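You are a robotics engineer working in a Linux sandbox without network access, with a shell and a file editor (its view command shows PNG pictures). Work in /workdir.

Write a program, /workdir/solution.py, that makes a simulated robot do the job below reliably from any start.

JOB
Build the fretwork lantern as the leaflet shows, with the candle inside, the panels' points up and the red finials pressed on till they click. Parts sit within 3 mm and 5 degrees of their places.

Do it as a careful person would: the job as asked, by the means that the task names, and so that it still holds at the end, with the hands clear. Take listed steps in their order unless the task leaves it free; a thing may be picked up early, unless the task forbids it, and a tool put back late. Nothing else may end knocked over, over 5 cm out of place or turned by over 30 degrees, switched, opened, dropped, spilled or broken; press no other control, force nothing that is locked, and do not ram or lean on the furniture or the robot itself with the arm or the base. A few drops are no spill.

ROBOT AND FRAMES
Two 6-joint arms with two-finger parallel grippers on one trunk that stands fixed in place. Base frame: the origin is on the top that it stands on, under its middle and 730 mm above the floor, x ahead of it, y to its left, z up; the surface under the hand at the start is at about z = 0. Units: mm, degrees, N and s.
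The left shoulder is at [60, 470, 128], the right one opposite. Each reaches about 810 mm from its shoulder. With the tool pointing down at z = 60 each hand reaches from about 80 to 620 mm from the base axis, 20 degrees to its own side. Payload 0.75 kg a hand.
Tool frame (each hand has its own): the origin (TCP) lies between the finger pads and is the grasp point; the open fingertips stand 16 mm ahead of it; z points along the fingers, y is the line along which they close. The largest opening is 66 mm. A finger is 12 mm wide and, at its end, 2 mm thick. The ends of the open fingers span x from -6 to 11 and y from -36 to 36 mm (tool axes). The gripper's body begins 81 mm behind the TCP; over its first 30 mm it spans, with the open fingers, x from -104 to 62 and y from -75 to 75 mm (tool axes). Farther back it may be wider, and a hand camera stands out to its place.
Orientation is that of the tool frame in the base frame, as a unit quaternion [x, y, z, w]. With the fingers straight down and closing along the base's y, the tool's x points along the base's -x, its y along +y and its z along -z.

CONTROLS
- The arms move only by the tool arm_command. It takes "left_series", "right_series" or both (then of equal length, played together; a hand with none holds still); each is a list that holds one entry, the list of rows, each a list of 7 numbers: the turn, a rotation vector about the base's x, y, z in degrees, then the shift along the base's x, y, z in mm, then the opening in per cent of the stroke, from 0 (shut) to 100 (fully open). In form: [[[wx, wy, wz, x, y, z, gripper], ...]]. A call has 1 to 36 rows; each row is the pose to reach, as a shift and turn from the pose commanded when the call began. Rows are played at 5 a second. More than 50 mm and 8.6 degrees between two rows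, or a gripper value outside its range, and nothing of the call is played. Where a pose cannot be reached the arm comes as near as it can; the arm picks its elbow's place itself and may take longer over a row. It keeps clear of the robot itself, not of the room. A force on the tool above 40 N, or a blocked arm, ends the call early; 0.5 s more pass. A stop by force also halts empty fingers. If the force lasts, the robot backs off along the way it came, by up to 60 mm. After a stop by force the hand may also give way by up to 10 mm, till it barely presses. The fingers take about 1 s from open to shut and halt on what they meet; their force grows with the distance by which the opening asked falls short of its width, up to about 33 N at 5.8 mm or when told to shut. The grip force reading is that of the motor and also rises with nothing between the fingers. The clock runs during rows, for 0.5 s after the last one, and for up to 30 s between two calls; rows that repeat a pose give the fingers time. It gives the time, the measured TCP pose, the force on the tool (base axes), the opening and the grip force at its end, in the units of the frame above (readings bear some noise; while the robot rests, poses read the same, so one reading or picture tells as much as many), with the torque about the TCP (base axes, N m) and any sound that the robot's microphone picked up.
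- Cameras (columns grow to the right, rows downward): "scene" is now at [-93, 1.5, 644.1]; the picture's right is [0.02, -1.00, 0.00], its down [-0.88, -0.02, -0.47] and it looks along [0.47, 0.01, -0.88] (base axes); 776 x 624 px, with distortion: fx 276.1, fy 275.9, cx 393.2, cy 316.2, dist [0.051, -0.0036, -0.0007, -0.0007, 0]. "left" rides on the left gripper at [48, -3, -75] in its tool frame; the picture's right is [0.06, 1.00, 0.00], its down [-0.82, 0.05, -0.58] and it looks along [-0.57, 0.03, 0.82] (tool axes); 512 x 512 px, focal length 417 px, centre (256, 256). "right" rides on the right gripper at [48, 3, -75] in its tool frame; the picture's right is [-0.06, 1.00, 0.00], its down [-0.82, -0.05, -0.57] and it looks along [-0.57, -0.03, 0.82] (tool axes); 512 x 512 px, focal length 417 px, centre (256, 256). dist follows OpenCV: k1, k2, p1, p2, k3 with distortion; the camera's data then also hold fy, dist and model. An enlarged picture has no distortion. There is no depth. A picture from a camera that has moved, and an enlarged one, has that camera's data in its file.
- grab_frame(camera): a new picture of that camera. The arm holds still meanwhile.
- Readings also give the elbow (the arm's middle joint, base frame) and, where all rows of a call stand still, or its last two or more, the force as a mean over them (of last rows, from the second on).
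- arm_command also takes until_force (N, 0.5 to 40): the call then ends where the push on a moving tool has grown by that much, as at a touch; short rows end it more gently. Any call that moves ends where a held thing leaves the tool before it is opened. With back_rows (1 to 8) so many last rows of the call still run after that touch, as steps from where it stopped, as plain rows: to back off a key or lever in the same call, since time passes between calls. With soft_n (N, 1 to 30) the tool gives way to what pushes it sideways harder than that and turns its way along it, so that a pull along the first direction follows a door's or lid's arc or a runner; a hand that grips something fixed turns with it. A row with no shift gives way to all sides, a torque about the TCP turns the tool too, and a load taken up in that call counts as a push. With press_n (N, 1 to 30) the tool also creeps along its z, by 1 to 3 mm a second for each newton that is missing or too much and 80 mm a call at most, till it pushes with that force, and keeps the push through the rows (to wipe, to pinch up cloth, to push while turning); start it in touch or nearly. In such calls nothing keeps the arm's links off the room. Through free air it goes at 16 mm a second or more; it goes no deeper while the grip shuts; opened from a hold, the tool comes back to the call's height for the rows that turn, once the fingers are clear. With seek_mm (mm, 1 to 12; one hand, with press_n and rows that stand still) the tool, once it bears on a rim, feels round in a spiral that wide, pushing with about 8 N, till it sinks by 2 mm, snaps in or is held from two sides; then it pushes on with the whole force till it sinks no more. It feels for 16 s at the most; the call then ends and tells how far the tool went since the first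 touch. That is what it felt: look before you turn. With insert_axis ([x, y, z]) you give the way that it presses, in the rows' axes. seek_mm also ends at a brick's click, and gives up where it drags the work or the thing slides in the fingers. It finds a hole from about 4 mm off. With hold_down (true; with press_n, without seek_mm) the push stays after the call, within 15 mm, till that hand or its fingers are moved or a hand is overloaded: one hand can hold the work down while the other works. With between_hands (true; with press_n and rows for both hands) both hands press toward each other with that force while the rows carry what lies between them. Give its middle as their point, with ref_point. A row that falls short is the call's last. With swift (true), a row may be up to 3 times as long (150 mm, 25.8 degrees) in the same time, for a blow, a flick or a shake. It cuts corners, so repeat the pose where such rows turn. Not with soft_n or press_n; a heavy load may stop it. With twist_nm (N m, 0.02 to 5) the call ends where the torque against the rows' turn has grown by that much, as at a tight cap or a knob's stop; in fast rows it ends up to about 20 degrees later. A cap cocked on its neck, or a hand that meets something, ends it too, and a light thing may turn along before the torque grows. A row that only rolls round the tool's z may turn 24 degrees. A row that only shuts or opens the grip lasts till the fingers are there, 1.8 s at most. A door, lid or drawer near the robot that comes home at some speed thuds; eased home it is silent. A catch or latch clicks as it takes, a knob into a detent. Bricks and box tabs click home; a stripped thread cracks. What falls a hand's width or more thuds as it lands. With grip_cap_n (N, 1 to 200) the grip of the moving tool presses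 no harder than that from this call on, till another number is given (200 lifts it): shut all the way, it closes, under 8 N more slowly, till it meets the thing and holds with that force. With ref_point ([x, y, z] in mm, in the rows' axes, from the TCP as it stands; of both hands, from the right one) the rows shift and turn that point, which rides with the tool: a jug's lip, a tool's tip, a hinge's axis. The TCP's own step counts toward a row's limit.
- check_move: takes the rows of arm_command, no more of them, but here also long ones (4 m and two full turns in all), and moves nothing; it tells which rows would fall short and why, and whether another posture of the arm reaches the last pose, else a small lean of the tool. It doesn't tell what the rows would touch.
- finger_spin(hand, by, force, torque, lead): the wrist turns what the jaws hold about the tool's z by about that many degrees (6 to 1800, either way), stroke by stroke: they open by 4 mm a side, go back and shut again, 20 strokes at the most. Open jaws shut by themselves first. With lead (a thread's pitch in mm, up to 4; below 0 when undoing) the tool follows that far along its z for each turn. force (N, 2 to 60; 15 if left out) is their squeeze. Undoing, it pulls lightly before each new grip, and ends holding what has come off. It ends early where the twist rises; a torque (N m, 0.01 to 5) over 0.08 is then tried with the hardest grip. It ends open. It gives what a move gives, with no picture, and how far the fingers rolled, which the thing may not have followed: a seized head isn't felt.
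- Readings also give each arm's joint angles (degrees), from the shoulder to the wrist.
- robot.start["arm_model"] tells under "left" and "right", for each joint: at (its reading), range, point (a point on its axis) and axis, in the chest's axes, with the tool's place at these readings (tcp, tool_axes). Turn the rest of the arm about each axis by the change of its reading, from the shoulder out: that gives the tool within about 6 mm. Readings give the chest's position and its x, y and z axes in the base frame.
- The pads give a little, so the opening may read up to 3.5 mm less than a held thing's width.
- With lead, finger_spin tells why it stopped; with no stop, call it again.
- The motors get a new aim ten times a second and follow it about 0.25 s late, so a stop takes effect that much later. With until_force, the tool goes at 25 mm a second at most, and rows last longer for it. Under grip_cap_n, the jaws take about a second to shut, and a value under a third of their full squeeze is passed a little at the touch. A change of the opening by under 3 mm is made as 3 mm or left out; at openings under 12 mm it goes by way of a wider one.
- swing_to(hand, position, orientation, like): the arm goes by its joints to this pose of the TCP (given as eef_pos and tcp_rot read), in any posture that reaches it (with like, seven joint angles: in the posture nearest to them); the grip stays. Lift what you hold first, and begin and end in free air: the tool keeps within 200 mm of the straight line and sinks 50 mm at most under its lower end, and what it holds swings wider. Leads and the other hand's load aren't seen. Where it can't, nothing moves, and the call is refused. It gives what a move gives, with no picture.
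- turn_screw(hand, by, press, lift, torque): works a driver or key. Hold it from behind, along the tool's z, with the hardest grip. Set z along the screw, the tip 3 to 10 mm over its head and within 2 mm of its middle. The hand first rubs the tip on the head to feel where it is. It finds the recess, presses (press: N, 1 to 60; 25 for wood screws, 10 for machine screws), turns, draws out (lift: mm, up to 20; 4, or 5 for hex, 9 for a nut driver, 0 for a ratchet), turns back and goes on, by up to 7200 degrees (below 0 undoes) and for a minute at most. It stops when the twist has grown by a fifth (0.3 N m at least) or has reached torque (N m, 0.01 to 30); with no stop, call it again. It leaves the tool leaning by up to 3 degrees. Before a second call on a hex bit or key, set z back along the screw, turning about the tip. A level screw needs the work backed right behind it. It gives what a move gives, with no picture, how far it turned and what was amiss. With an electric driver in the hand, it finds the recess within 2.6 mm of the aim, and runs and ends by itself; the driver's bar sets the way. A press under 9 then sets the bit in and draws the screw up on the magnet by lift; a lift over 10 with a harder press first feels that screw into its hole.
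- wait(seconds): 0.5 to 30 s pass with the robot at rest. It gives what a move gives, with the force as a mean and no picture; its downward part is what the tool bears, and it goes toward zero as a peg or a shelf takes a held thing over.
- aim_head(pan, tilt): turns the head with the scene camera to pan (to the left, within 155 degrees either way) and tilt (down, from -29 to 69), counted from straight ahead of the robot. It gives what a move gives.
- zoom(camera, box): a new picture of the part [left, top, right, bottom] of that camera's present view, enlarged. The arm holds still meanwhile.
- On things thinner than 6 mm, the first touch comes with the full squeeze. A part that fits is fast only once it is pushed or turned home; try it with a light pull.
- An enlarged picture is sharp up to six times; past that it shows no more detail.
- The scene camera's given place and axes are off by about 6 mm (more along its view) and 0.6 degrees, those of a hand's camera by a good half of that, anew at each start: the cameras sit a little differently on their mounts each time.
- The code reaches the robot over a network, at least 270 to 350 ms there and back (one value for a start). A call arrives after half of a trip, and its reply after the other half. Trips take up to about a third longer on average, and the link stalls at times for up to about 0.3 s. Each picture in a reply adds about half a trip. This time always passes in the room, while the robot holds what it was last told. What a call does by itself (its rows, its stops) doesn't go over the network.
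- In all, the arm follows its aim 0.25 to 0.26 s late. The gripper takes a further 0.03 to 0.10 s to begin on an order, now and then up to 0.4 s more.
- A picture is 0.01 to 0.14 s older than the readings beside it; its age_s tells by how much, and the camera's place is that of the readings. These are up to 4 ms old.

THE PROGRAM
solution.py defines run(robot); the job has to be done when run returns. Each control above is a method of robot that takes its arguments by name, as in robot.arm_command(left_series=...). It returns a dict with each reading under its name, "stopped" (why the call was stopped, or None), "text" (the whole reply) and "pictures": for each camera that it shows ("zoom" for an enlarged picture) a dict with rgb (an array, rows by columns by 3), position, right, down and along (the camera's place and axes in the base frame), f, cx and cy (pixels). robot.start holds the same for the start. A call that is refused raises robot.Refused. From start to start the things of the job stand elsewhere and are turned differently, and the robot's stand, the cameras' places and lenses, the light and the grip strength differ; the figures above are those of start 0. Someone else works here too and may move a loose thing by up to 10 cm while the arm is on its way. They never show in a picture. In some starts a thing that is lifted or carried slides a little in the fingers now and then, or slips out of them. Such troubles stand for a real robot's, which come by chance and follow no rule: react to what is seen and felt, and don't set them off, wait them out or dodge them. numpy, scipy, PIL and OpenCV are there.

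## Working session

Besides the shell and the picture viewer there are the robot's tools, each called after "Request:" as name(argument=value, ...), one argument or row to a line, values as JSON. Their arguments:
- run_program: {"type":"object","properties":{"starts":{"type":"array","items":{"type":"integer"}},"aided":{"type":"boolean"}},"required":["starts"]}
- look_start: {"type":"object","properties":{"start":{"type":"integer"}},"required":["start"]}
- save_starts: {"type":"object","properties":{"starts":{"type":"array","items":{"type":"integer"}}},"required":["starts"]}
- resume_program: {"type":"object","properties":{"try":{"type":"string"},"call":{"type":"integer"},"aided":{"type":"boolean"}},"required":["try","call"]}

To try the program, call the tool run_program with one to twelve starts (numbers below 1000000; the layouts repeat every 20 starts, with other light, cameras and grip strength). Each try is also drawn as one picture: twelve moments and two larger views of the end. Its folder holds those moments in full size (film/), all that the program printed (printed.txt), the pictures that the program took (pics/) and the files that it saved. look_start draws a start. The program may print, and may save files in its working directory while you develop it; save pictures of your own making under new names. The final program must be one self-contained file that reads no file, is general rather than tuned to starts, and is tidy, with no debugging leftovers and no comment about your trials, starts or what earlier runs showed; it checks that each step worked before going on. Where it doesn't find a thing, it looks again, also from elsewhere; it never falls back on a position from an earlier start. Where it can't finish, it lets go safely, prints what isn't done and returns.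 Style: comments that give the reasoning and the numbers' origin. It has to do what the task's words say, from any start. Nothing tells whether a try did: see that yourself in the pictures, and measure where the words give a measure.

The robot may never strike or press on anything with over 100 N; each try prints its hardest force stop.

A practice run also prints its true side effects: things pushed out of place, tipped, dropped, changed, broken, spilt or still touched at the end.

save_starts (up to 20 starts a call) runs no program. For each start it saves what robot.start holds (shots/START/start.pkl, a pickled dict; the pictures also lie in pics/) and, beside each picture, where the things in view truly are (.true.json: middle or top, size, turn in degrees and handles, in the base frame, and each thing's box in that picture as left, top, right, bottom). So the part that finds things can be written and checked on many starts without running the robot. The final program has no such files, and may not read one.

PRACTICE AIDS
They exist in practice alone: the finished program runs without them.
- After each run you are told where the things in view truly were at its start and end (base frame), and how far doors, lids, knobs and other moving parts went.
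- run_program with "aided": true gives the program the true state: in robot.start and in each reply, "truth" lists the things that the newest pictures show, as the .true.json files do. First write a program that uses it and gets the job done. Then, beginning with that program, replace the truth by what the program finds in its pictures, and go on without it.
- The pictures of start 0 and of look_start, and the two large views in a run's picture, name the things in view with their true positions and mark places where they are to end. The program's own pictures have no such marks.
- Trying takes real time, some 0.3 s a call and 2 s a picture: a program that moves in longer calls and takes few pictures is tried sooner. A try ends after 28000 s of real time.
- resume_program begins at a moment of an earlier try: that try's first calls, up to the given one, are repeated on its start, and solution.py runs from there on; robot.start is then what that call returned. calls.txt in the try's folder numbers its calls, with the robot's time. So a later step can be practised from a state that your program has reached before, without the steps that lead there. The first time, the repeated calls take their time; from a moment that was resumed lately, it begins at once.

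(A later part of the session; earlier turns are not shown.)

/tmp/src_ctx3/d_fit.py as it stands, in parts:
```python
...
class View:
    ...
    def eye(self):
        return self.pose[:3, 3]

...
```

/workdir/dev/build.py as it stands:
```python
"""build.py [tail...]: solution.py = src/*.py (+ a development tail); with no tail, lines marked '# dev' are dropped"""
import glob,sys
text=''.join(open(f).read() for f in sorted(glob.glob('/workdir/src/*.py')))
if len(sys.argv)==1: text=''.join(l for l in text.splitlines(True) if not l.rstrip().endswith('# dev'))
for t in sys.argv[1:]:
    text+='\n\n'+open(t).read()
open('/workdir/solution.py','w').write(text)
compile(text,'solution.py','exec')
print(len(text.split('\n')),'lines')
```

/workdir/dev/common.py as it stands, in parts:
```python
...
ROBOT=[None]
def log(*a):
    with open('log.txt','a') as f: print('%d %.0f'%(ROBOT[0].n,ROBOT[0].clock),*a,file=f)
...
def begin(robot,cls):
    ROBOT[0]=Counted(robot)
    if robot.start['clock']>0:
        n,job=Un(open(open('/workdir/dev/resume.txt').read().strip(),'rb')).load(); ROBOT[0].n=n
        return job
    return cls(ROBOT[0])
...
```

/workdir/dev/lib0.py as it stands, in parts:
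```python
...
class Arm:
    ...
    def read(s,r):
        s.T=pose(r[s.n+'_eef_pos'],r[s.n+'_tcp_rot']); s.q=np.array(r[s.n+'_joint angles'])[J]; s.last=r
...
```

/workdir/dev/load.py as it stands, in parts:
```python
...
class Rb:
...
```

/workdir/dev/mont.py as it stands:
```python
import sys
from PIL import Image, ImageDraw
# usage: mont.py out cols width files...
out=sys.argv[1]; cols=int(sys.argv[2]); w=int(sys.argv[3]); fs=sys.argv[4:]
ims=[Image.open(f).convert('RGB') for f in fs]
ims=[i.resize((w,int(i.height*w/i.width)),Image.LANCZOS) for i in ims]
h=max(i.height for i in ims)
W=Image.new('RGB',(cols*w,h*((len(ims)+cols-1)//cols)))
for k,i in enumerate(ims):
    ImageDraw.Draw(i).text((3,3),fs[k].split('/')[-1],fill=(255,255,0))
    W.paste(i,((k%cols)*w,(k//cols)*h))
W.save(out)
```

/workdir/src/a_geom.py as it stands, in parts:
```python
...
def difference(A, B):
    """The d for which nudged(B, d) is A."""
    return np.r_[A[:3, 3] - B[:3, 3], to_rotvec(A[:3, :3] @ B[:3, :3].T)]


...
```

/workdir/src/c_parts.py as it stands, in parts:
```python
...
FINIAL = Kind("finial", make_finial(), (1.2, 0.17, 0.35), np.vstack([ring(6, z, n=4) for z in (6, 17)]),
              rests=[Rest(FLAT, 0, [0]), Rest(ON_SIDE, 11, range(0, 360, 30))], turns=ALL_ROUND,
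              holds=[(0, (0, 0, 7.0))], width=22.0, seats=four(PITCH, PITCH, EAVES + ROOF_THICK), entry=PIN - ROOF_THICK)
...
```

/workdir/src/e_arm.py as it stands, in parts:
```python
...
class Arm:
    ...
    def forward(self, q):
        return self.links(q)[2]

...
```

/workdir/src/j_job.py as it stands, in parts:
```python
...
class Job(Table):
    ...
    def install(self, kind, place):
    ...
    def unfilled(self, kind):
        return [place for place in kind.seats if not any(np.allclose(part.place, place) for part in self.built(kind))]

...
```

```bash
cd /workdir && grep -h foot runs/028_start11/fits.txt | awk '{a[$1]=$0} END{for(k in a) print a[k]}' | sort -n | cut -c1-130 | head -40; grep found runs/028_start11/log.txt | head -18 | cut -c1-90; python3 dev/layouts.py 2>/dev/null | head -5; cat dev/mock.py
```

```text
15 foot 1.00 15:239/239 moved [ 0.01 -0.01 -0.01 -0.04 -0.01 -0.01] sd [0.25 0.12 0.34 0.23 0.2  0.1 ]
17 foot 0.98 17:242/248 moved [ 0.02 -0.09  0.05 -0.04 -0.03  0.  ] sd [0.15 0.44 0.29 0.13 0.15 0.12]
19 foot 0.98 19:182/185 moved [ 0.01 -0.05  0.01 -0.21 -0.1  -0.02] sd [0.14 0.13 0.31 0.46 0.47 0.09]
21 foot 0.98 21:229/233 moved [-0.    0.06 -0.04 -0.01 -0.    0.01] sd [0.11 0.45 0.24 0.12 0.14 0.13]
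23 foot 1.00 23:217/217 moved [ 0.   -0.05  0.04 -0.15 -0.02 -0.01] sd [0.22 0.21 0.58 0.54 0.55 0.11]
25 foot 1.00 25:247/249 moved [-0.01 -0.01 -0.03 -0.08  0.    0.02] sd [0.24 0.3  0.59 0.32 0.33 0.12]
27 foot 0.99 27:246/249 moved [ 0.13  0.07 -0.11 -0.01 -0.1  -0.03] sd [0.44 0.42 0.55 0.2  0.2  0.14]
29 foot 0.97 29:216/231 moved [ 0.01 -0.05  0.05 -0.15 -0.08 -0.04] sd [0.21 0.18 0.38 0.25 0.23 0.1 ]
32 foot 0.79 32:182/231 moved [-0.05 -0.25 -0.19 -0.04  0.03 -0.02] sd [0.2  0.69 0.54 0.2  0.23 0.15]
34 foot 1.00 34:210/211 moved [ 0.    0.01  0.01  0.   -0.    0.  ] sd [0.09 0.23 0.21 0.12 0.16 0.1 ]
36 foot 1.00 36:212/212 moved [-0.05  0.01  0.06  0.03  0.04  0.  ] sd [0.24 0.11 0.32 0.26 0.19 0.11]
38 foot 0.95 38:218/244 moved [-0.01  0.02  0.03  0.02  0.03 -0.  ] sd [0.18 0.21 0.44 0.29 0.29 0.1 ]
40 foot 1.00 40:245/245 moved [-0.05  0.06  0.09  0.06  0.05  0.01] sd [0.22 0.25 0.41 0.21 0.22 0.1 ]
42 foot 0.78 42:193/249 moved [ 0.01  0.01  0.02  0.03 -0.05  0.03] sd [0.28 0.78 0.6  0.21 0.22 0.15]
44 foot 0.60 44:141/233 moved [-0.03  0.1   0.1   0.06 -0.08  0.08] sd [0.17 0.75 0.54 0.25 0.26 0.23]
61 foot 0.99 61:230/235 moved [ 0.03 -0.03  0.01 -0.13 -0.08 -0.04] sd [0.2  0.17 0.35 0.23 0.21 0.09]
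63 foot 1.00 63:233/233 moved [ 0.14 -0.02 -0.13 -0.09 -0.08 -0.04] sd [0.48 0.15 0.52 0.26 0.21 0.14]
65 foot 0.99 65:246/249 moved [ 0.14  0.01 -0.09 -0.03 -0.07 -0.02] sd [0.44 0.14 0.36 0.18 0.16 0.13]
67 foot 1.00 67:236/236 moved [ 0.12 -0.06 -0.09 -0.04 -0.12  0.03] sd [0.29 0.22 0.35 0.18 0.17 0.11]
69 foot 1.00 69:213/213 moved [ 0.02 -0.01  0.1  -0.04 -0.07  0.01] sd [0.2  0.2  0.49 0.64 0.64 0.1 ]
72 foot 0.83 72:192/233 moved [ 0.02  0.09  0.07 -0.01 -0.05  0.  ] sd [0.16 0.71 0.59 0.22 0.24 0.16]
74 foot 0.72 74:147/211 moved [-0.03  0.46  0.29  0.06 -0.09  0.09] sd [0.14 0.76 0.48 0.2  0.23 0.17]
76 foot 0.98 76:235/249 moved [ 0.02 -0.08 -0.12 -0.16  0.08 -0.02] sd [0.23 0.2  0.55 0.38 0.39 0.11]
78 foot 0.82 78:205/249 moved [ 0.09 -0.16 -0.13 -0.   -0.05  0.02] sd [0.37 0.76 0.58 0.19 0.2  0.15]
80 foot 1.00 80:247/247 moved [-0.04  0.03  0.04  0.01  0.03  0.01] sd [0.39 0.29 0.44 0.19 0.17 0.13]
82 foot 1.00 82:232/234 moved [-4.1  -3.08  6.84 -0.16  0.07  0.01] sd [0.54 0.1  0.63 0.1  0.09 0.06]
91 foot 1.00 91:94/94 moved [0.5  0.24 0.46 0.05 0.13 0.02] sd [0.11 0.25 0.24 0.21 0.28 0.14]
97 foot 0.97 97:68/70 moved [-0.88 -0.86  0.67 -0.94 -0.16  0.05] sd [0.13 0.3  0.3  0.2  0.35 0.1 ]
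99 foot 0.99 99:68/69 moved [ 0.04  0.09 -0.1  -0.04  0.03  0.1 ] sd [0.11 0.24 0.23 0.17 0.28 0.1 ]
103 foot 1.00 103:90/90 moved [ 4.34 -1.65  0.23 -0.03  0.16 -0.  ] sd [0.12 0.26 0.25 0.21 0.27 0.17]
105 foot 1.00 105:210/210 moved [ 0.   -0.01  0.   -0.03 -0.02  0.  ] sd [0.11 0.24 0.27 0.16 0.19 0.1 ]
107 foot 0.98 107:236/246 moved [ 0.02  0.04  0.02  0.02 -0.05  0.03] sd [0.17 0.44 0.41 0.17 0.2  0.12]
109 foot 0.97 109:233/249 moved [ 0.02  0.05  0.02  0.01 -0.02  0.01] sd [0.22 0.57 0.39 0.15 0.17 0.15]
111 foot 0.98 111:244/249 moved [-0.04 -0.1  -0.05 -0.03  0.01  0.01] sd [0.27 0.5  0.3  0.12 0.13 0.14]
113 foot 0.98 113:237/249 moved [-0.05 -0.05 -0.08 -0.04  0.07 -0.01] sd [0.24 0.32 0.58 0.3  0.31 0.12]
116 foot 0.98 116:228/233 moved [-0.    0.41 -0.23 -0.    0.    0.01] sd [0.11 0.57 0.27 0.13 0.15 0.14]
118 foot 0.98 118:227/233 moved [-0.02  0.56 -0.28  0.03 -0.01 -0.  ] sd [0.11 0.62 0.3  0.13 0.16 0.15]
120 foot 0.98 120:229/233 moved [ 0.01  0.32 -0.16  0.02 -0.01 -0.  ] sd [0.11 0.64 0.31 0.13 0.16 0.15]
122 foot 1.00 122:249/249 moved [ 0.49  0.85  1.62  0.09  0.02 -0.07] sd [0.24 0.18 0.52 0.1  0.1  0.05]
13 12    found post 0 [276.9, 121.5, 22.4, -0.2, -0.0, -90.7]
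13 12    found post 0 [276.1, 66.8, 23.3, -0.2, 0.2, -0.8]
13 12    found post 0 [277.0, 176.1, 21.8, 0.1, 0.5, 90.2]
13 12    found post 0 [277.4, 230.7, 21.8, -0.2, 0.2, -0.2]
13 12    found panel 0 [411.7, 164.5, 3.6, 2.5, -0.6, -0.4]
13 12    found panel 0 [413.3, 216.3, 2.2, -2.2, -0.5, -0.6]
13 12    found panel 0 [413.5, 114.1, 1.7, 2.4, -0.7, -0.4]
13 12    found foot 0 [419.7, -65.7, 5.9, -0.2, -0.2, -1.8]
13 12    found roof 0 [448.9, -264.4, 17.5, -0.4, -0.2, -0.2]
13 12    found cowl 0 [39.9, -195.4, 4.4, -0.2, -0.0, 0.0]
13 12    found cup 0 [249.7, -30.7, 2.5, -0.1, -0.3, 0.0]
13 12    found candle 0 [229.9, -232.7, 3.4, -0.0, 0.1, 0.0]
13 12    found finial 0 [403.6, -364.9, -2.9, -0.0, -0.1, 0.0]
13 12    found finial 0 [190.3, -156.2, -2.8, -0.1, -0.7, -0.0]
13 12    found finial 0 [252.8, -140.1, -1.8, 0.1, 0.0, 0.0]
13 12    found finial 0 [330.3, -413.9, -1.7, -0.2, -0.0, 0.0]
52 138    found panel 0 [403.0, 62.1, 1.4, 2.0, -2.9, 179.9]
59 138    found post 0 [276.0, 66.8, 23.3, -0.2, 0.2, -0.6]
exec(open('/workdir/dev/load.py').read())
def brief(T): return np.r_[T[:3,3],yaw_of(T)].round().astype(int).tolist()
VERB=len(sys.argv)>1 and sys.argv[1]=='-v'
LINES=[]
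def log(*a):
    LINES.append(' '.join(map(str,a)))
    if VERB: print(*a)
def checkpoint(*a): pass
NAMES=dict(foot=FOOT,cup=CUP,votive=CANDLE,post=POST,panel=PANEL,roof=ROOF,finial=FINIAL,cowl=COWL)
class Mock(Job):
    ready=property(lambda s:s.arms)
    def __init__(s,n):
        rb=Rb(n); s.arms=[Arm(rb,'left'),Arm(rb,'right')]; s.head=sceneview(n); s.things=[]; s.racks=[]; s.site=None; s.rows=0
        s.leaflet=find_leaflet(s.head) if 0 else []
        for t in truths(n):
            k=next(v for w,v in NAMES.items() if w in t['name']); P=true_pose(t); P[2,3]=k.rests[0].pose[2,3]
            s.things.append(Thing(k,P,k.rests[0]))
            if k.rests[0].rack: s.racks.append((k.rests[0].rack,P))
        s.foot=s.loose(FOOT)[0]
        for a in s.arms: a.q=a.joints_for(frame([250,-430*a.side,260],pointing(0)))
    def go(s,arm,q,opening=None):
        if q is None: raise Trouble('reach')
        if opening is not None: arm.asked=arm.opening=opening
        r=s.room(arm).route(q); s.rows+=len(r); arm.q=q
        if arm.load: s.top=max(apply(arm.tool_at(k)@arm.hold,arm.load.kind.cloud)[:,2].min() for k in r); log('      carried at',round(s.top))
    def take(s,plan,lift):
        arm=plan.arm; s.use(arm); T=plan.source@plan.grasp; s.go(arm,s.vantage(arm,T),plan.thing.kind.opening)
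        arm.load,arm.hold=plan.thing,inv(plan.grasp); arm.q=arm.joints_for(shifted(T,lift*UP)); arm.asked=0; arm.opening=plan.thing.kind.width; return True
    def drop(s,arm,goal):
        t=arm.load; t.pose=goal; T=goal@inv(arm.hold); arm.load=arm.hold=None; arm.asked=arm.opening=t.kind.opening
        arm.q=arm.joints_for(shifted(T,-BACK_OFF*T[:3,2])); t.rest=t.kind.standing; return t
    def set_down(s,arm,goal):
        s.go(arm,arm.joints_for(shifted(goal,12*UP)@inv(arm.hold))); s.drop(arm,goal)
    def calibrate_all(s): s.use(None)
    def install(s,kind,place):
        goals,rise=[s.foot.pose@place],s.rise(kind)
        if not s.loose(kind): return
        arm=s.fetch(s.loose(kind),goals,rise); goal=s.station(arm,goals,rise)
        s.go(arm,arm.joints_for(shifted(goal,rise*UP)@inv(arm.hold)))
        t=s.drop(arm,goal); t.pose=goals[0]; t.seat=t.place=place
for n in [int(a) for a in sys.argv[1:] if a!='-v'] or range(20):
    LINES.clear(); t0=time.time(); j=Mock(n); err=''
    try:
        j.choose_site(); t1=time.time()-t0; j.clear_site(); j.place_foot()
        for kind in KIT[1:]:
            for place in kind.seats: j.install(kind,place)
    except Trouble as e: err='FAIL '+str(e)
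    P=[l.split() for l in LINES if ' lean ' in l]
    print(n,LINES[0],'%.0f/%.0fs'%(t1,time.time()-t0),err,'\n    ',' '.join('%s%s%s:%s/%s'%(p[0][:3],{'direct':'','RELAY':'*','ASIDE':'+'}[p[1]],p[2][0].upper(),p[3],p[5]) for p in P),flush=True)
```

```bash
cd /workdir && python3 dev/mont.py /tmp/m.png 2 600 runs/028_start11/fit/0044.jpg runs/028_start11/fit/0074.jpg
```

```text
(no output)
```

View /tmp/m.png

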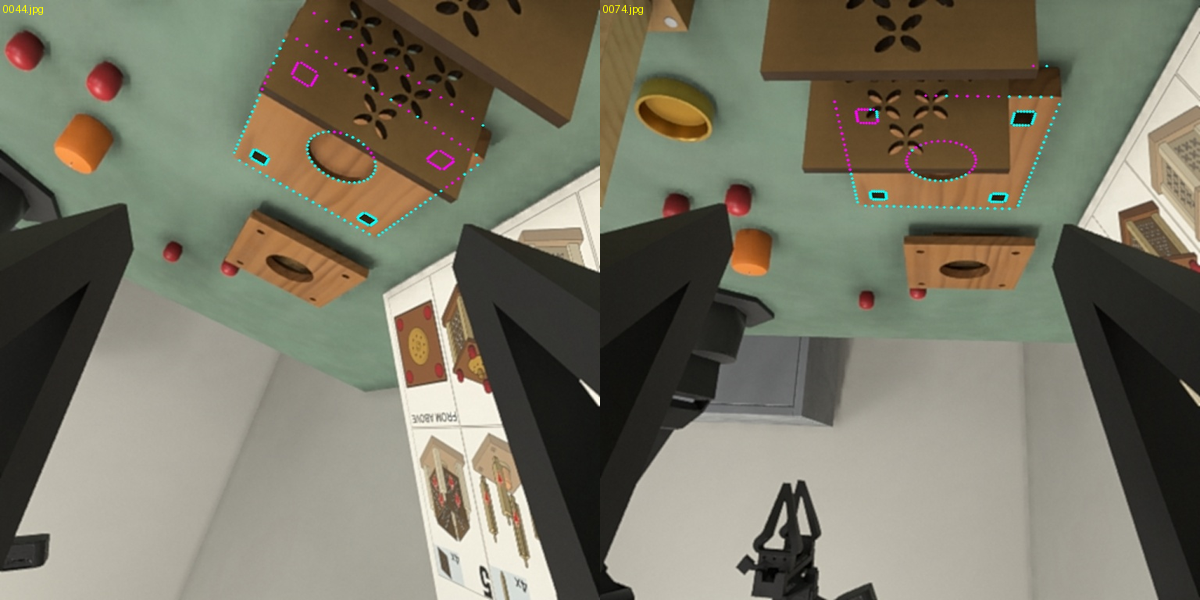

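```bash
cd /workdir && cat > dev/stats.py <<'EOF'
import re,glob,sys,collections
tries=collections.defaultdict(list); left=collections.defaultdict(list); seen=collections.defaultdict(list); low=collections.defaultdict(list)
import numpy as np
for f in sorted(sum([glob.glob('/workdir/runs/%s_*/log.txt'%r) for r in sys.argv[1:]],[])):
    kind=None; n=0
    for l in open(f):
        m=re.match(r'\d+ \d+ (\w+) (direct|RELAY|ASIDE)',l)
        if m: kind=m.group(1)
        w=l.split()
        if len(w)<4: continue
        if w[2]=='try': n=int(w[3])
        if w[2]=='seen': seen[kind].append(float(w[3]))
        if w[2]=='left':
            tries[kind].append(n); v=[float(x) for x in re.findall(r'-?\d+\.?\d*',l.split('at')[1])]; left[kind].append(v[:8])
np.set_printoptions(precision=2,suppress=True,linewidth=200)
for k in tries:
    L=np.array(left[k]); print(k,'tries',np.bincount(tries[k]),'seen min %.2f'%min(seen[k]),'left support',np.sort(L[:,0])[:3],'max',np.abs(L[:,2:]).max(axis=0))
EOF
python3 dev/stats.py 027 028; grep -n "finial" runs/028_start10/log.txt | cut -c1-140
```

```text
cup tries [0 8 2 0 0 0 1] seen min 0.94 left support [0.93 0.95 0.96] max [0.95 0.66 0.75 1.45 1.67 0.06]
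candle tries [0 5 3 1 0 1 1] seen min 0.88 left support [0.82 0.84 0.86] max [1.6  1.71 0.63 0.29 0.28 0.18]
post tries [ 0 15 12  7  6  2  1  1] seen min 0.83 left support [0.75 0.89 0.89] max [0.36 0.58 2.54 0.59 0.33 0.43]
panel tries [ 0 29  9  3  1  1  0  0  0  0  0  0  0  1] seen min 0.86 left support [0.84 0.84 0.85] max [1.55 2.59 1.94 0.96 0.83 0.87]
roof tries [ 0 10  1] seen min 0.88 left support [0.67 0.71 0.76] max [0.73 1.05 1.15 0.71 0.93 0.38]
finial tries [ 0 24  4  6] seen min 0.87 left support [0.63 0.68 0.69] max [1.91 1.01 2.25 1.79 2.22 0.3 ]
cowl tries [0 7] seen min 0.89 left support [0.67 0.69 0.7 ] max [0.79 1.07 1.65 0.33 0.59 0.18]
13:13 13    found finial 0 [29.8, -250.9, -2.3, -0.1, -0.2, 0.0]
14:13 13    found finial 0 [242.3, -187.5, -1.7, -0.3, 0.2, 0.0]
15:13 13    found finial 0 [126.4, 15.0, -2.3, -0.1, -0.2, 0.0]
16:13 13    found finial 0 [85.2, -33.8, -2.7, -0.0, -0.4, -0.0]
29:54 139    found finial 0 [24.8, -248.8, -3.1, -0.3, -0.3, -0.0]
30:54 139    found finial 0 [236.3, -189.9, -3.1, -0.5, 0.1, -0.0]
31:54 139    found finial 0 [84.0, -34.6, -3.3, -0.1, -0.4, -0.0]
32:54 139    found finial 0 [125.9, 13.0, -3.3, -0.2, -0.4, -0.0]
248:427 1000 finial direct right 1.6 lean 0 [236.3, -189.9, -3.1, -0.4, 0.4, 75.0] [308.3, -23.1, 137.0, 0.0, 0.0, 74.8]
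268:458 1065 finial direct right 4.1 lean 30 [24.8, -248.8, -3.1, -0.2, -0.3, -15.0] [332.1, 65.9, 137.0, 0.0, 0.0, -75.0]
286:484 1125 finial direct right 5.4 lean 38 [84.0, -34.6, -3.3, 0.1, -0.5, -45.0] [242.9, 90.1, 137.0, 0.0, 0.0, -74.9]
304:511 1184 finial direct right 12.5 lean 56 [125.9, 13.0, -3.3, -0.5, -0.1, 105.0] [219.7, 1.8, 137.0, 0.0, 0.0, 104.9]
305:514 1201 TROUBLE the finial isn't where it was
306:523 1212    found finial 0 [90.2, -60.7, -3.1, -0.2, -0.3, 0.0]
307:523 1212 finial direct right 3.9 lean 30 [90.2, -60.7, -3.1, -0.1, -0.3, -30.0] [219.7, 1.8, 137.0, 0.0, 0.0, -15.1]
```

```bash
cd /workdir && grep -H "left at" runs/02[78]_*/log.txt | sed -E 's/ +/ /g; s/\[ /[/' | awk '{s=$0; gsub(/[][]/," ",s); n=split(s,a," "); m=0; for(i=7;i<=9;i++){v=a[i]<0?-a[i]:a[i]; if(v>m)m=v}; if(m>1.5||a[5]<0.7) print}' | cut -c6-; grep -l "try 13" runs/02[78]_*/log.txt
```

```text
027_start1/log.txt:333 708 left at 0.91 78 [0.4 1.53 -0.35 0.65 0.19 0.02]
027_start3/log.txt:252 568 left at 0.75 303 [0.04 0.1 -2.54 -0.59 -0.18 0.21]
027_start3/log.txt:522 1202 left at 0.67 258 [-0.33 -0.17 -0.16 -0.21 0.17 -0.11]
027_start4/log.txt:319 682 left at 0.84 120 [1.21 2.28 0.02 0.96 -0.24 0.08]
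027_start4/log.txt:373 805 left at 0.84 116 [0.06 -1.08 1.94 -0.07 0.54 0.01]
027_start4/log.txt:406 882 left at 0.97 131 [0.56 2.59 1.15 0.73 0.1 0.08]
028_start10/log.txt:549 1270 left at 0.69 180 [-1.91 -0.67 -2.25 -0.06 2.01 0.3 ]
028_start12/log.txt:363 769 left at 0.97 122 [-0.77 -1.65 0.25 -0.59 -0.1 0.1 ]
028_start12/log.txt:511 1086 left at 0.68 178 [-0.02 0.44 -0.33 0.11 -0.02 0. ]
028_start13/log.txt:125 295 left at 0.82 139 [-1.6 0.25 -0.02 -0.16 0.05 0. ]
028_start5/log.txt:201 480 left at 0.86 146 [0.89 -1.71 0.2 -0.29 0.28 -0.13]
028_start5/log.txt:478 1074 left at 0.67 229 [0.03 -0.48 0.98 -0.58 0.12 0.11]
028_start5/log.txt:621 1376 left at 0.69 249 [0.63 -0.11 0.46 0.26 -0.1 -0.05]
028_start6/log.txt:425 947 left at 0.97 119 [0.45 2.05 0.18 0.56 -0.04 0.12]
028_start8/log.txt:185 437 left at 0.88 192 [-1.54 0.31 -0.2 -0.05 -0.02 -0.05]
028_start8/log.txt:387 867 left at 0.85 93 [1.55 0.54 -0.16 0.16 -0.44 -0.16]
028_start9/log.txt:480 1047 left at 0.63 177 [0.02 -0. -0.31 0.28 0.17 -0. ]
028_start9/log.txt:579 1256 left at 0.86 301 [0.37 -0.41 1.65 -0.05 -0.16 -0. ]
runs/028_start13/log.txt
```

```bash
cd /workdir && n=$(grep "try 13" runs/028_start13/log.txt | cut -d' ' -f1); dev/lg 028 13 $((n-115)) $((n+15)) | cut -c1-130; grep -E "^(25[01]) " runs/027_start3/fits.txt | cut -c1-170;  grep -E "^(54[78]) " runs/028_start10/fits.txt | cut -c1-170;  grep -E "^(47[89]) " runs/028_start9/fits.txt | cut -c1-170
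```

```text
263 590 try 1 miss [1.87 -0.32 -8.19] -7.5 turn [-0.07 -0.99 -0.58] F [2.5, -4.2, 2.3] reg [0.57 -0.16 0.77]
264 594 lower 83 0.0 [-0.04 -0.14 82.95 -0.12 0.13 -0.01] [0.1, 0.9, -1.4]
265 598 lower 55 0.0 [1.29 -0.38 52.74 0.09 -0.11 -0.21] [1.0, -2.0, 0.3]
266 601 lower 27 0.0 [-0.76 -0.54 25.56 0.02 0.03 0.03] [-1.5, 0.6, -1.4]
267 605 lower 0 3.0 [-0.45 -1.27 -1.19 -0.21 -0.03 -0.16] [-1.3, -0.2, 0.7]
271 609 left at 0.97 159 [-0.96 -0.7 0.17 0.35 0.1 -0.7 ]
271 609 panel direct left 0.9 lean 10 [390.1, 221.5, 11.3, 1.8, 1.5, 1.4] [355.8, 51.5, 22.0, 0.0, 0.0, 74.8]
274 621 seen 0.86 [0.48 3.23 -3.95 0.32 3.65 -0.17]
281 634 SLID [-4.2 3.98 0.61 -1.93 -2.01 -0.42]
281 634 hold [-4.45 3.98 0.56 -1.9 -2. -0.64] 2.8
284 642 try 0 miss [-1.36 1.91 24.44] 25.5 turn [1.65 0.13 -0.12] F [3.3, -4.9, 1.9] reg [1.11 0.02 0.4 ]
292 657 SLID [-3.09 0.05 -1.45 -0. -2.07 -0.04]
292 657 try 1 miss [2.64 1.27 3.24] 4.2 turn [1.19 -1.09 0.36] F [-0.2, -0.7, 3.1] reg [1.12 0.03 0.25]
299 670 try 2 miss [1.56 -3.06 4.71] 5.4 turn [-1.24 -0.77 0.34] F [0.2, -0.3, 4.9] reg [1.29 -0.44 0.49]
305 680 SLID [-3.1 -0.18 -1.73 0. -2.96 0.06]
305 680 try 3 miss [-0.52 1.9 3.68] 5.3 turn [2.05 -1.36 0.86] F [-0.3, 0.4, 2.1] reg [1.23 -0.55 0.31]
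312 693 try 4 miss [-0.02 0.7 4.95] 5.4 turn [-0.79 -0.64 0.14] F [0.2, 0.5, 4.4] reg [0.99 -0.4 -0.01]
319 705 try 5 miss [1.96 -2.78 4.72] 5.2 turn [-0.98 -1.01 -1.06] F [1.5, 0.1, 5.8] reg [1.13 -0.54 -0.28]
326 718 try 6 miss [0.87 -1.32 5.05] 5.5 turn [-0.77 -0.56 1.26] F [-1.2, 2.4, 1.2] reg [0.67 0.53 -0.5 ]
333 730 try 7 miss [-1.08 -1.07 4.75] 5.3 turn [-1. -0.62 -1.78] F [0.7, -1.4, 7.3] reg [0.8 -0.66 -0.41]
340 742 try 8 miss [1.99 -1.98 4.11] 4.8 turn [-1.18 -0.74 1.5 ] F [0.7, -0.2, 3.8] reg [0.65 0.16 0.13]
347 755 try 9 miss [0.03 -0.72 4.72] 5.0 turn [-0.6 -0.87 -0.64] F [0.4, 0.7, 3.8] reg [1.34 0.45 0.57]
353 766 try 10 miss [-0.28 0.21 4.65] 5.0 turn [-0.76 -0.88 0.05] F [-0.2, 1.0, 3.2] reg [1.04 0.17 0.21]
359 776 try 11 miss [-0.16 1.19 3.62] 3.8 turn [0.01 -0.83 -0.05] F [-0.2, 0.4, 2.1] reg [0.68 0.51 0.2 ]
366 788 SLID [-2.05 -3.33 2.81 1.8 -1.48 0.8 ]
366 788 try 12 miss [3.98 0.78 -0.15] 0.3 turn [-0.24 -3.15 0.89] F [0.6, -0.7, 4.3] reg [0.77 -0.58 0.55]
373 801 try 13 miss [0.11 -1.3 -4.34] -4.1 turn [-0.46 -0.33 -0.87] F [1.3, -2.4, 1.1] reg [1. 0.12 0.3 ]
374 805 lower 87 0.0 [-1.21 -0.14 88.96 -0.01 -0.01 -0.02] [-1.3, 2.1, -1.3]
375 809 lower 59 0.0 [-0.2 0.6 57.18 0.07 0.06 -0.09] [-0.2, 0.0, -1.4]
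376 813 lower 31 0.0 [-0.42 -1.17 28.84 -0.01 0.07 -0.1 ] [1.2, -1.9, 0.0]
377 817 lower 0 3.0 [0.04 -1.28 -0.42 -0.27 0.01 0.05] [1.1, 0.3, 3.9]
381 821 left at 0.95 160 [-0.85 -0.48 0.07 -0.11 0.17 0.05]
381 821 panel direct left 0.3 lean 10 [398.7, 175.1, 4.9, 2.2, 0.4, 0.9] [324.3, 106.9, 22.0, 0.0, 0.0, -15.8]
383 828 seen 0.99 [1.06 3.11 -0.85 2.1 0.76 -0.08]
388 838 hold [-1.38 0.08 1.31 0.23 -1.14 0.03] 2.8
251 foot 0.95 251:72/74 moved [ 0.49 -0.43 -0.27 -0.   -0.   -0.03] sd [0.14 0.17 0.38 0.1  0.1  0.12]
251 post 0.75 251:77/144 252:151/161 moved [ 0.09 -0.07 -2.54 -0.02  0.62  0.21] sd [0.27 0.1  0.26 0.06 0.17 0.29]
251 post 0.74 251:77/145 252:151/161 moved [-0.64  0.43 -2.49  0.23  0.88  0.1 ] sd [0.26 0.1  0.27 0.06 0.16 0.28]
548 lantern 1.00 548:51/52 moved [-0.3  -0.88  0.28  0.05 -0.02  0.09] sd [0.23 0.24 0.3  0.09 0.1  0.12]
548 finial 0.67 548:31/90 549:93/93 moved [ 0.42  0.1  -0.71 -0.12 -0.06 -0.  ] sd [0.13 0.11 0.17 0.52 0.58 0.1 ]
548 finial 0.69 548:90/90 549:34/90 moved [ 1.04  0.6   0.51 -0.31 -0.51 -0.  ] sd [0.12 0.12 0.21 0.54 0.58 0.1 ]
479 lantern 0.82 479:36/51 moved [ 0.44 -1.28 -0.09  0.08  0.03 -0.06] sd [0.25 0.27 0.37 0.09 0.09 0.13]
479 finial 0.63 479:26/91 480:84/86 moved [-0.01 -0.02 -0.31  0.09 -0.31 -0.  ] sd [0.15 0.12 0.24 0.54 0.62 0.1 ]
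479 finial 0.60 479:26/91 480:83/87 moved [-1.79 -0.08 -1.53 -0.43 -0.5  -0.  ] sd [0.15 0.12 0.24 0.54 0.61 0.1 ]
```

```bash
cd /workdir && python3 dev/mont.py /tmp/m.png 3 450 runs/027_start3/fit/0251.jpg runs/028_start10/fit/0548.jpg runs/028_start9/fit/0479.jpg runs/027_start3/fit/0252.jpg runs/028_start10/fit/0549.jpg runs/028_start9/fit/0480.jpg
```

```text
(no output)
```

View /tmp/m.png

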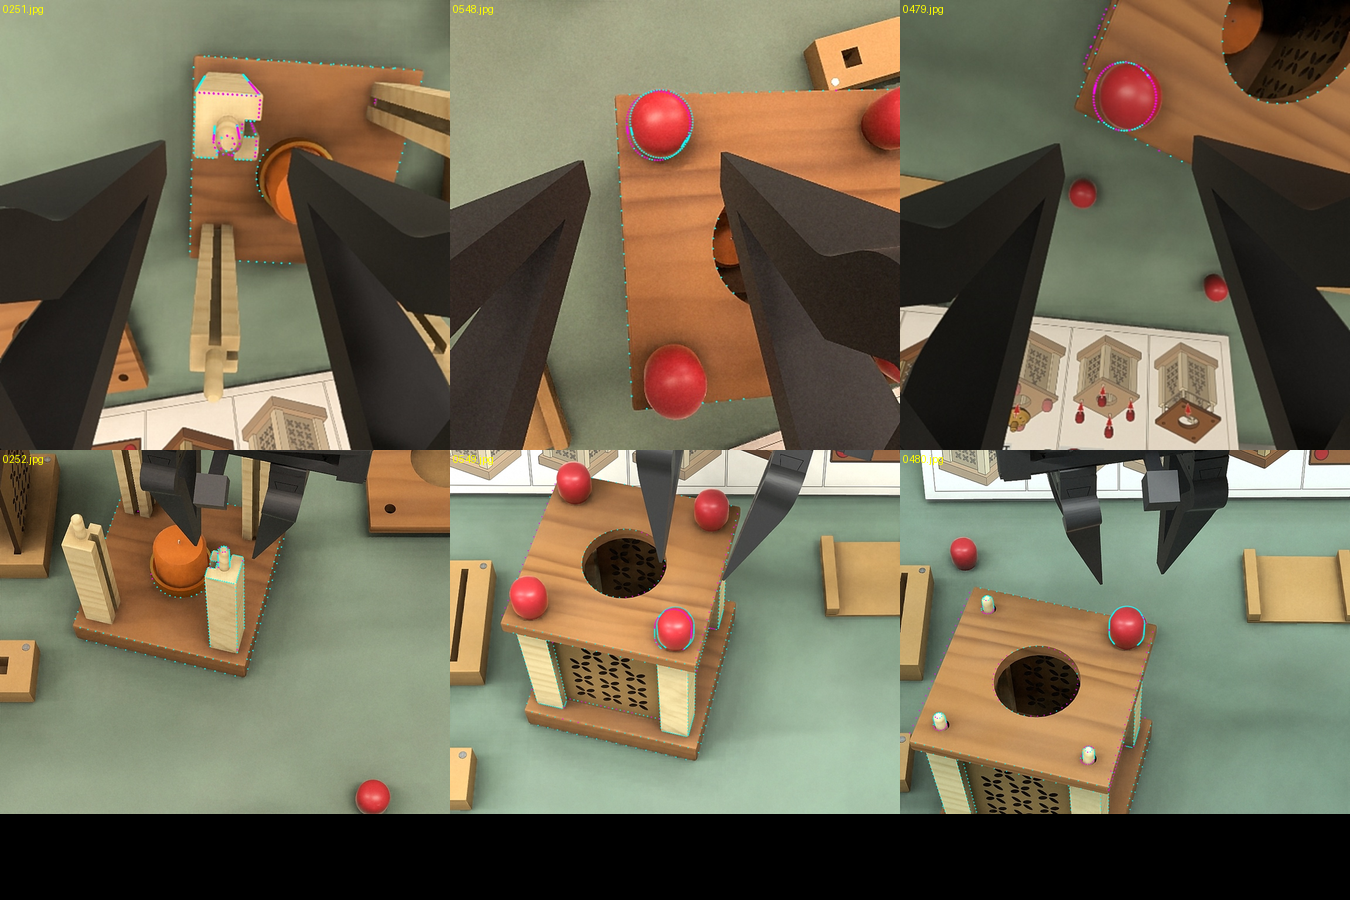

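```bash
cd /workdir && grep -E "^(280|281|283|332|339|365) " runs/028_start13/fits.txt | cut -c1-170; python3 dev/mont.py /tmp/m.png 3 450 runs/028_start13/fit/0274.jpg runs/028_start13/fit/0281.jpg runs/028_start13/fit/0332.jpg runs/028_start13/fit/0333.jpg runs/028_start13/fit/0372.jpg runs/028_start13/fit/0373.jpg
```

```text
281 panel 0.84 281:93/111 moved [ 0.79 -0.01 -0.25 -0.17 -0.32  0.11] sd [0.74 0.15 0.4  0.08 0.42 0.1 ]
281 panel 0.97 281:127/131 moved [ 3.82  4.1  -1.55  2.   -1.97 -0.21] sd [0.15 0.09 0.15 0.05 0.09 0.08]
283 lantern 0.96 283:329/349 moved [ 0.63 -0.1   0.53 -0.05  0.18 -0.  ] sd [0.13 0.12 0.22 0.05 0.06 0.05]
283 panel 0.74 283:109/131 284:51/78 moved [ 0.65  1.44  0.52  0.77 -0.21 -0.28] sd [0.26 0.09 0.29 0.08 0.15 0.09]
283 panel 0.82 283:90/103 284:61/81 moved [ 4.54  2.71 -3.3   0.9  -2.29 -0.26] sd [0.16 0.08 0.21 0.07 0.09 0.08]
283 post 0.96 283:81/84 284:163/171 moved [ 0.1   0.05  0.04  0.09  0.01 -0.26] sd [0.24 0.08 0.08 0.05 0.13 0.25]
283 post 0.95 283:1/1 284:255/269 moved [ 0.25  0.05 -0.    0.05 -0.24  0.21] sd [0.15 0.07 0.1  0.05 0.08 0.26]
332 lantern 0.76 332:168/220 moved [ 0.76 -0.55 -0.38  0.09  0.    0.13] sd [0.2  0.14 0.31 0.06 0.08 0.11]
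332 panel 0.78 332:74/96 333:63/80 moved [-0.03 -0.65 -0.27  0.15 -0.08  0.03] sd [0.19 0.13 0.23 0.13 0.11 0.08]
332 panel 0.81 332:107/130 333:63/80 moved [ 0.04 -0.69 -0.38  0.12 -0.11  0.05] sd [0.1  0.14 0.16 0.14 0.07 0.07]
332 post 0.92 332:57/70 333:161/166 moved [ 0.77 -0.05  0.03  1.4   0.82 -0.11] sd [0.23 0.08 0.08 0.05 0.12 0.26]
332 post 0.97 - 333:249/258 moved [ 0.07  0.11  0.    0.04 -0.    0.78] sd [0.15 0.07 0.1  0.04 0.08 0.27]
339 lantern 0.91 339:184/205 moved [ 0.47  0.04  0.18 -0.04  0.08  0.04] sd [0.17 0.14 0.25 0.06 0.08 0.08]
339 panel 0.87 339:111/124 340:66/79 moved [ 0.42  1.22  0.27 -0.23  0.01 -0.04] sd [0.09 0.11 0.14 0.09 0.06 0.07]
339 post 0.98 339:45/47 340:161/165 moved [ 0.04  0.06  0.06 -0.06  0.03 -0.28] sd [0.23 0.08 0.08 0.05 0.13 0.26]
339 post 0.94 339:1/2 340:243/258 moved [-0.22  0.13 -0.01  0.16  0.15  0.61] sd [0.15 0.07 0.1  0.04 0.09 0.27]
365 lantern 0.77 365:164/215 moved [ 0.64 -0.24  0.63  0.18  0.05  0.07] sd [0.19 0.15 0.26 0.07 0.08 0.12]
365 panel 0.82 365:97/114 366:72/89 moved [ 0.37  0.07  0.63  0.92 -0.45  0.14] sd [0.17 0.09 0.19 0.08 0.11 0.07]
365 panel 0.92 365:99/114 366:83/83 moved [ 3.65 -0.03 -3.15  0.89 -2.29 -0.05] sd [0.13 0.1  0.13 0.11 0.08 0.07]
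365 post 0.87 365:36/57 366:166/175 moved [-0.1  -0.05  0.09  1.4  -0.22 -0.33] sd [0.24 0.08 0.08 0.05 0.13 0.26]
365 post 0.96 - 366:245/254 moved [ 0.37 -0.06  0.02  0.76  0.79  0.47] sd [0.15 0.07 0.1  0.05 0.09 0.27]
```

View /tmp/m.png

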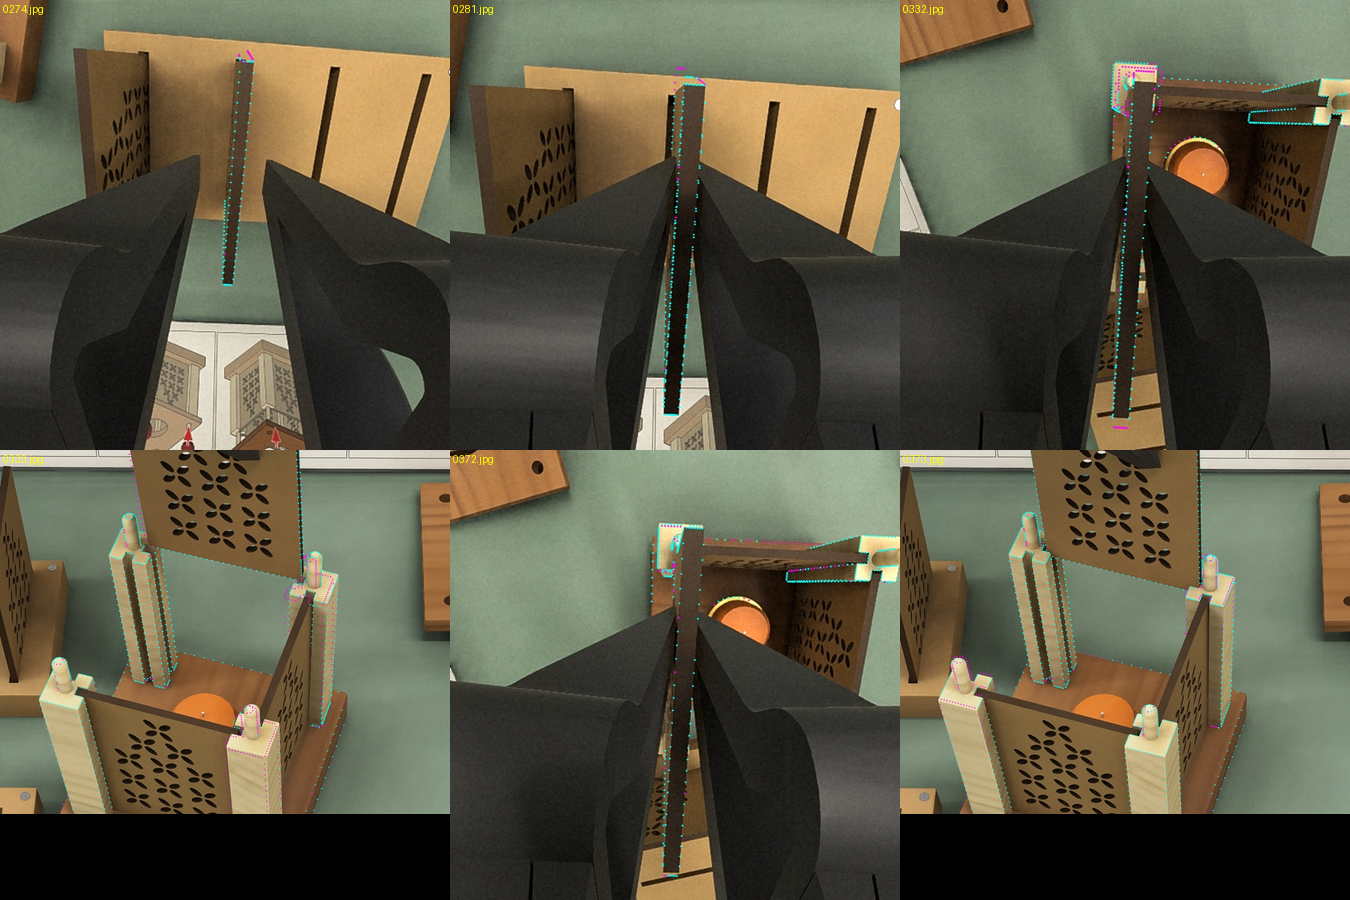

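```bash
cd /workdir && cp -r src /tmp/src_ctx4 && cat >> dev/common.py <<'EOF'
_play=Arm.play
def _p(self,aims):
    try: _play(self,aims)
    finally:
        with open('plays.txt','a') as f: print(ROBOT[0].n,self.side,*self.aim.round(3),*self.q.round(3),*self.reply[self.name+'_wrist_force'],*self.reply[self.name+'_torque'],file=f)
Arm.play=_p
EOF
cat > dev/t_one.py <<'EOF'
def run(robot):
    job=begin(robot,Job)
    try: job.install(FINIAL,job.unfilled(FINIAL)[0])
    except Trouble as e: print(e)
EOF
grep checkpoint runs/028_start6/log.txt | tail -2; echo /workdir/runs/028_start6/cp_install14.pkl > dev/resume.txt; python3 dev/build.py dev/common.py dev/t_one.py
```

```text
512 1137 checkpoint install13
543 1202 checkpoint install14
1963 lines
```

Request:
resume_program(
  try="028_start6",
  call=543,
)

```text
start 6: the program ran to its end; ended at 1256 s after 26 calls; force stops 0; side effects: none; picture: runs/029_start6/film.png
truly, at the start (base frame, mm): lantern foot middle [190.0, 42.0, 11.0], turned -89.0 degrees; grooved post middle [173.0, 336.0, 75.0], turned 0.0 degrees; fretwork panel middle [303.0, 322.0, 56.0], turned 0.0 degrees; grooved post middle [173.0, 282.0, 75.0], turned 90.0 degrees; fretwork panel middle [303.0, 268.0, 56.0], turned 0.0 degrees; grooved post middle [173.0, 228.0, 75.0], turned -90.0 degrees; fretwork panel middle [303.0, 218.0, 56.0], turned 0.0 degrees; grooved post middle [173.0, 174.0, 75.0], turned 0.0 degrees; fretwork panel middle [303.0, 168.0, 56.0], turned 0.0 degrees; brass candle cup middle [66.0, -161.0, 7.0], turned -152.0 degrees; votive candle middle [149.0, -76.0, 20.0], turned 18.0 degrees; lantern roof middle [348.0, -155.0, 17.0], turned -90.0 degrees; brass cowl middle [316.0, 21.0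, 20.0], turned 95.0 degrees; wooden finial middle [222.0, -220.0, 12.0], turned 128.0 degrees; wooden finial middle [165.0, -340.0, 12.0], turned -39.0 degrees; wooden finial middle [252.0, -292.0, 12.0], turned 70.0 degrees
truly, at the end (base frame, mm): lantern foot middle [247.0, 35.0, 11.0], turned -106.0 degrees; grooved post middle [190.0, 4.0, 77.0], turned 163.0 degrees; fretwork panel middle [292.0, 24.0, 74.0], turned 74.0 degrees; grooved post middle [215.0, 92.0, 77.0], turned 74.0 degrees; fretwork panel middle [260.0, 79.0, 74.0], turned -16.0 degrees; grooved post middle [279.0, -21.0, 77.0], turned -106.0 degrees; fretwork panel middle [203.0, 49.0, 74.0], turned -106.0 degrees; grooved post middle [304.0, 67.0, 77.0], turned -16.0 degrees; fretwork panel middle [235.0, -9.0, 74.0], turned 164.0 degrees; votive candle middle [247.0, 36.0, 40.0], turned 17.0 degrees; lantern roof middle [247.0, 35.0, 132.0], turned -105.0 degrees; brass cowl middle [365.0, -302.0, 20.0], turned 65.0 degrees; wooden finial middle [304.0, 67.0, 149.0], turned 105.0 degrees; wooden finial middle [279.0, -21.0, 149.0], turned -16.0 degrees; wooden finial middle [215.0, 92.0, 149.0], turned 101.0 degrees; wooden finial middle [190.0, 4.0, 149.0], turned 91.0 degrees
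```

```bash
cd /workdir && cat > /tmp/k.py <<'EOF'
exec(open('/workdir/dev/load.py').read())
D=np.loadtxt('/workdir/runs/029_start6/plays.txt')
arm=Arm(Rb(6),'right')
X=[];Y=[]
for r in D:
    aim,q,F,M=r[2:8],r[8:14],r[14:17],r[17:20]
    J=np.array([difference(arm.forward(q+0.01*e),arm.forward(q))/0.01 for e in np.eye(6)]).T  # mm/deg, deg/deg
    tau=(J[:3].T@F/1000*57.296+J[3:].T@M)
    X.append(q-aim);Y.append(tau); print(int(r[0]),(q-aim).round(2),tau.round(2),F)
X=np.array(X);Y=np.array(Y)
for j in range(6): p=np.polyfit(X[:,j],Y[:,j],1); print(j,p,np.std(Y[:,j]-np.polyval(p,X[:,j])))
EOF
python3 /tmp/k.py
```

```text
544 [ 0.21  0.05  0.57 -0.05  0.18  0.11] [-0.11 -0.09  0.27 -0.09  0.2   0.04] [-0.1 -1.2  0.5]
546 [ 0.07  0.73  1.05  0.03 -0.27 -0.19] [ 0.08  0.37  0.56  0.02  0.1  -0.03] [-0.5 -0.7 -1.3]
547 [-0.12  0.81  0.74  0.06 -0.1  -0.13] [-0.04  0.05 -0.47 -0.   -0.29  0.02] [ 0.6  1.5 -0.7]
548 [-0.16  0.27  0.86  0.   -0.09 -0.26] [-0.03  0.37  0.64 -0.04  0.19 -0.  ] [-0.2 -1.1 -1. ]
549 [-0.12  0.5   0.84  0.09 -0.09 -0.2 ] [-0.1   0.41  0.36 -0.08 -0.03  0.01] [ 0.3 -0.3 -1.6]
550 [-0.12  0.51  0.77  0.04 -0.01 -0.17] [-0.15  0.25  0.12 -0.09 -0.08  0.01] [ 0.6  0.  -1.1]
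551 [-0.08  0.4   0.27 -0.18 -0.15 -0.13] [-0.05 -0.14 -0.3  -0.05 -0.15 -0.05] [0.5 0.4 0.2]
553 [ 0.08  0.94  1.08 -0.23  0.04 -0.05] [0.35 0.82 1.27 0.07 0.72 0.  ] [-1.9 -3.8 -2.2]
556 [-0.01  1.31  1.01 -0.2  -0.23 -0.23] [-0.39  0.23  0.03 -0.18 -0.12 -0.02] [ 0.9  0.1 -0.5]
557 [ 0.02  1.46  0.67 -0.11  0.14  0.08] [-0.06  0.09  0.02 -0.04 -0.02  0.05] [ 0.1  0.2 -0.1]
558 [ 0.02  1.56  0.68 -0.09  0.14  0.17] [ 0.05  0.42 -0.22  0.05 -0.47  0.04] [ 0.5  2.3 -0.6]
559 [-0.02  1.57  0.5  -0.03  0.29  0.29] [ 0.17  0.92  0.52  0.01 -0.05  0.03] [-0.4  0.1 -1.9]
562 [ 0.05  0.85  0.9  -0.15 -0.15  0.13] [ 0.36 -0.56 -0.34  0.2  -0.01  0.  ] [-0.7  0.3  1.1]
563 [ 0.05 -0.08  0.65  0.07 -0.03 -0.23] [-0.35 -2.56 -0.66 -0.06  0.81  0.01] [-0.5 -4.   4.9]
564 [ 0.04 -0.2   0.02  0.08  0.45 -0.08] [-0.16 -4.81 -1.86  0.14  1.04 -0.01] [-0.9 -4.2  9.7]
565 [ 0.02  1.39  0.82 -0.14  0.24  0.  ] [-0.22  0.73  0.48 -0.17  0.06 -0.  ] [ 0.4 -0.3 -1.4]
566 [ 0.02  1.33  0.93  0.06 -0.36  0.  ] [-0.    0.41 -0.25  0.01 -0.46  0.03] [ 0.6  2.2 -0.7]
567 [-0.1   1.11  0.49 -0.06  0.16 -0.24] [ 0.2  -0.16 -0.26  0.09 -0.14  0.02] [-0.1  1.1  0.6]
0 [ 0.11 -0.02] 0.19917809562624206
1 [ 1.56 -1.44] 1.0241753571809558
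2 [ 1.66 -1.19] 0.4731454829668033
3 [ 0.06 -0.01] 0.0955739323230034
4 [0.79 0.07] 0.3611987022775895
5 [0.09 0.01] 0.019960346326903716
```

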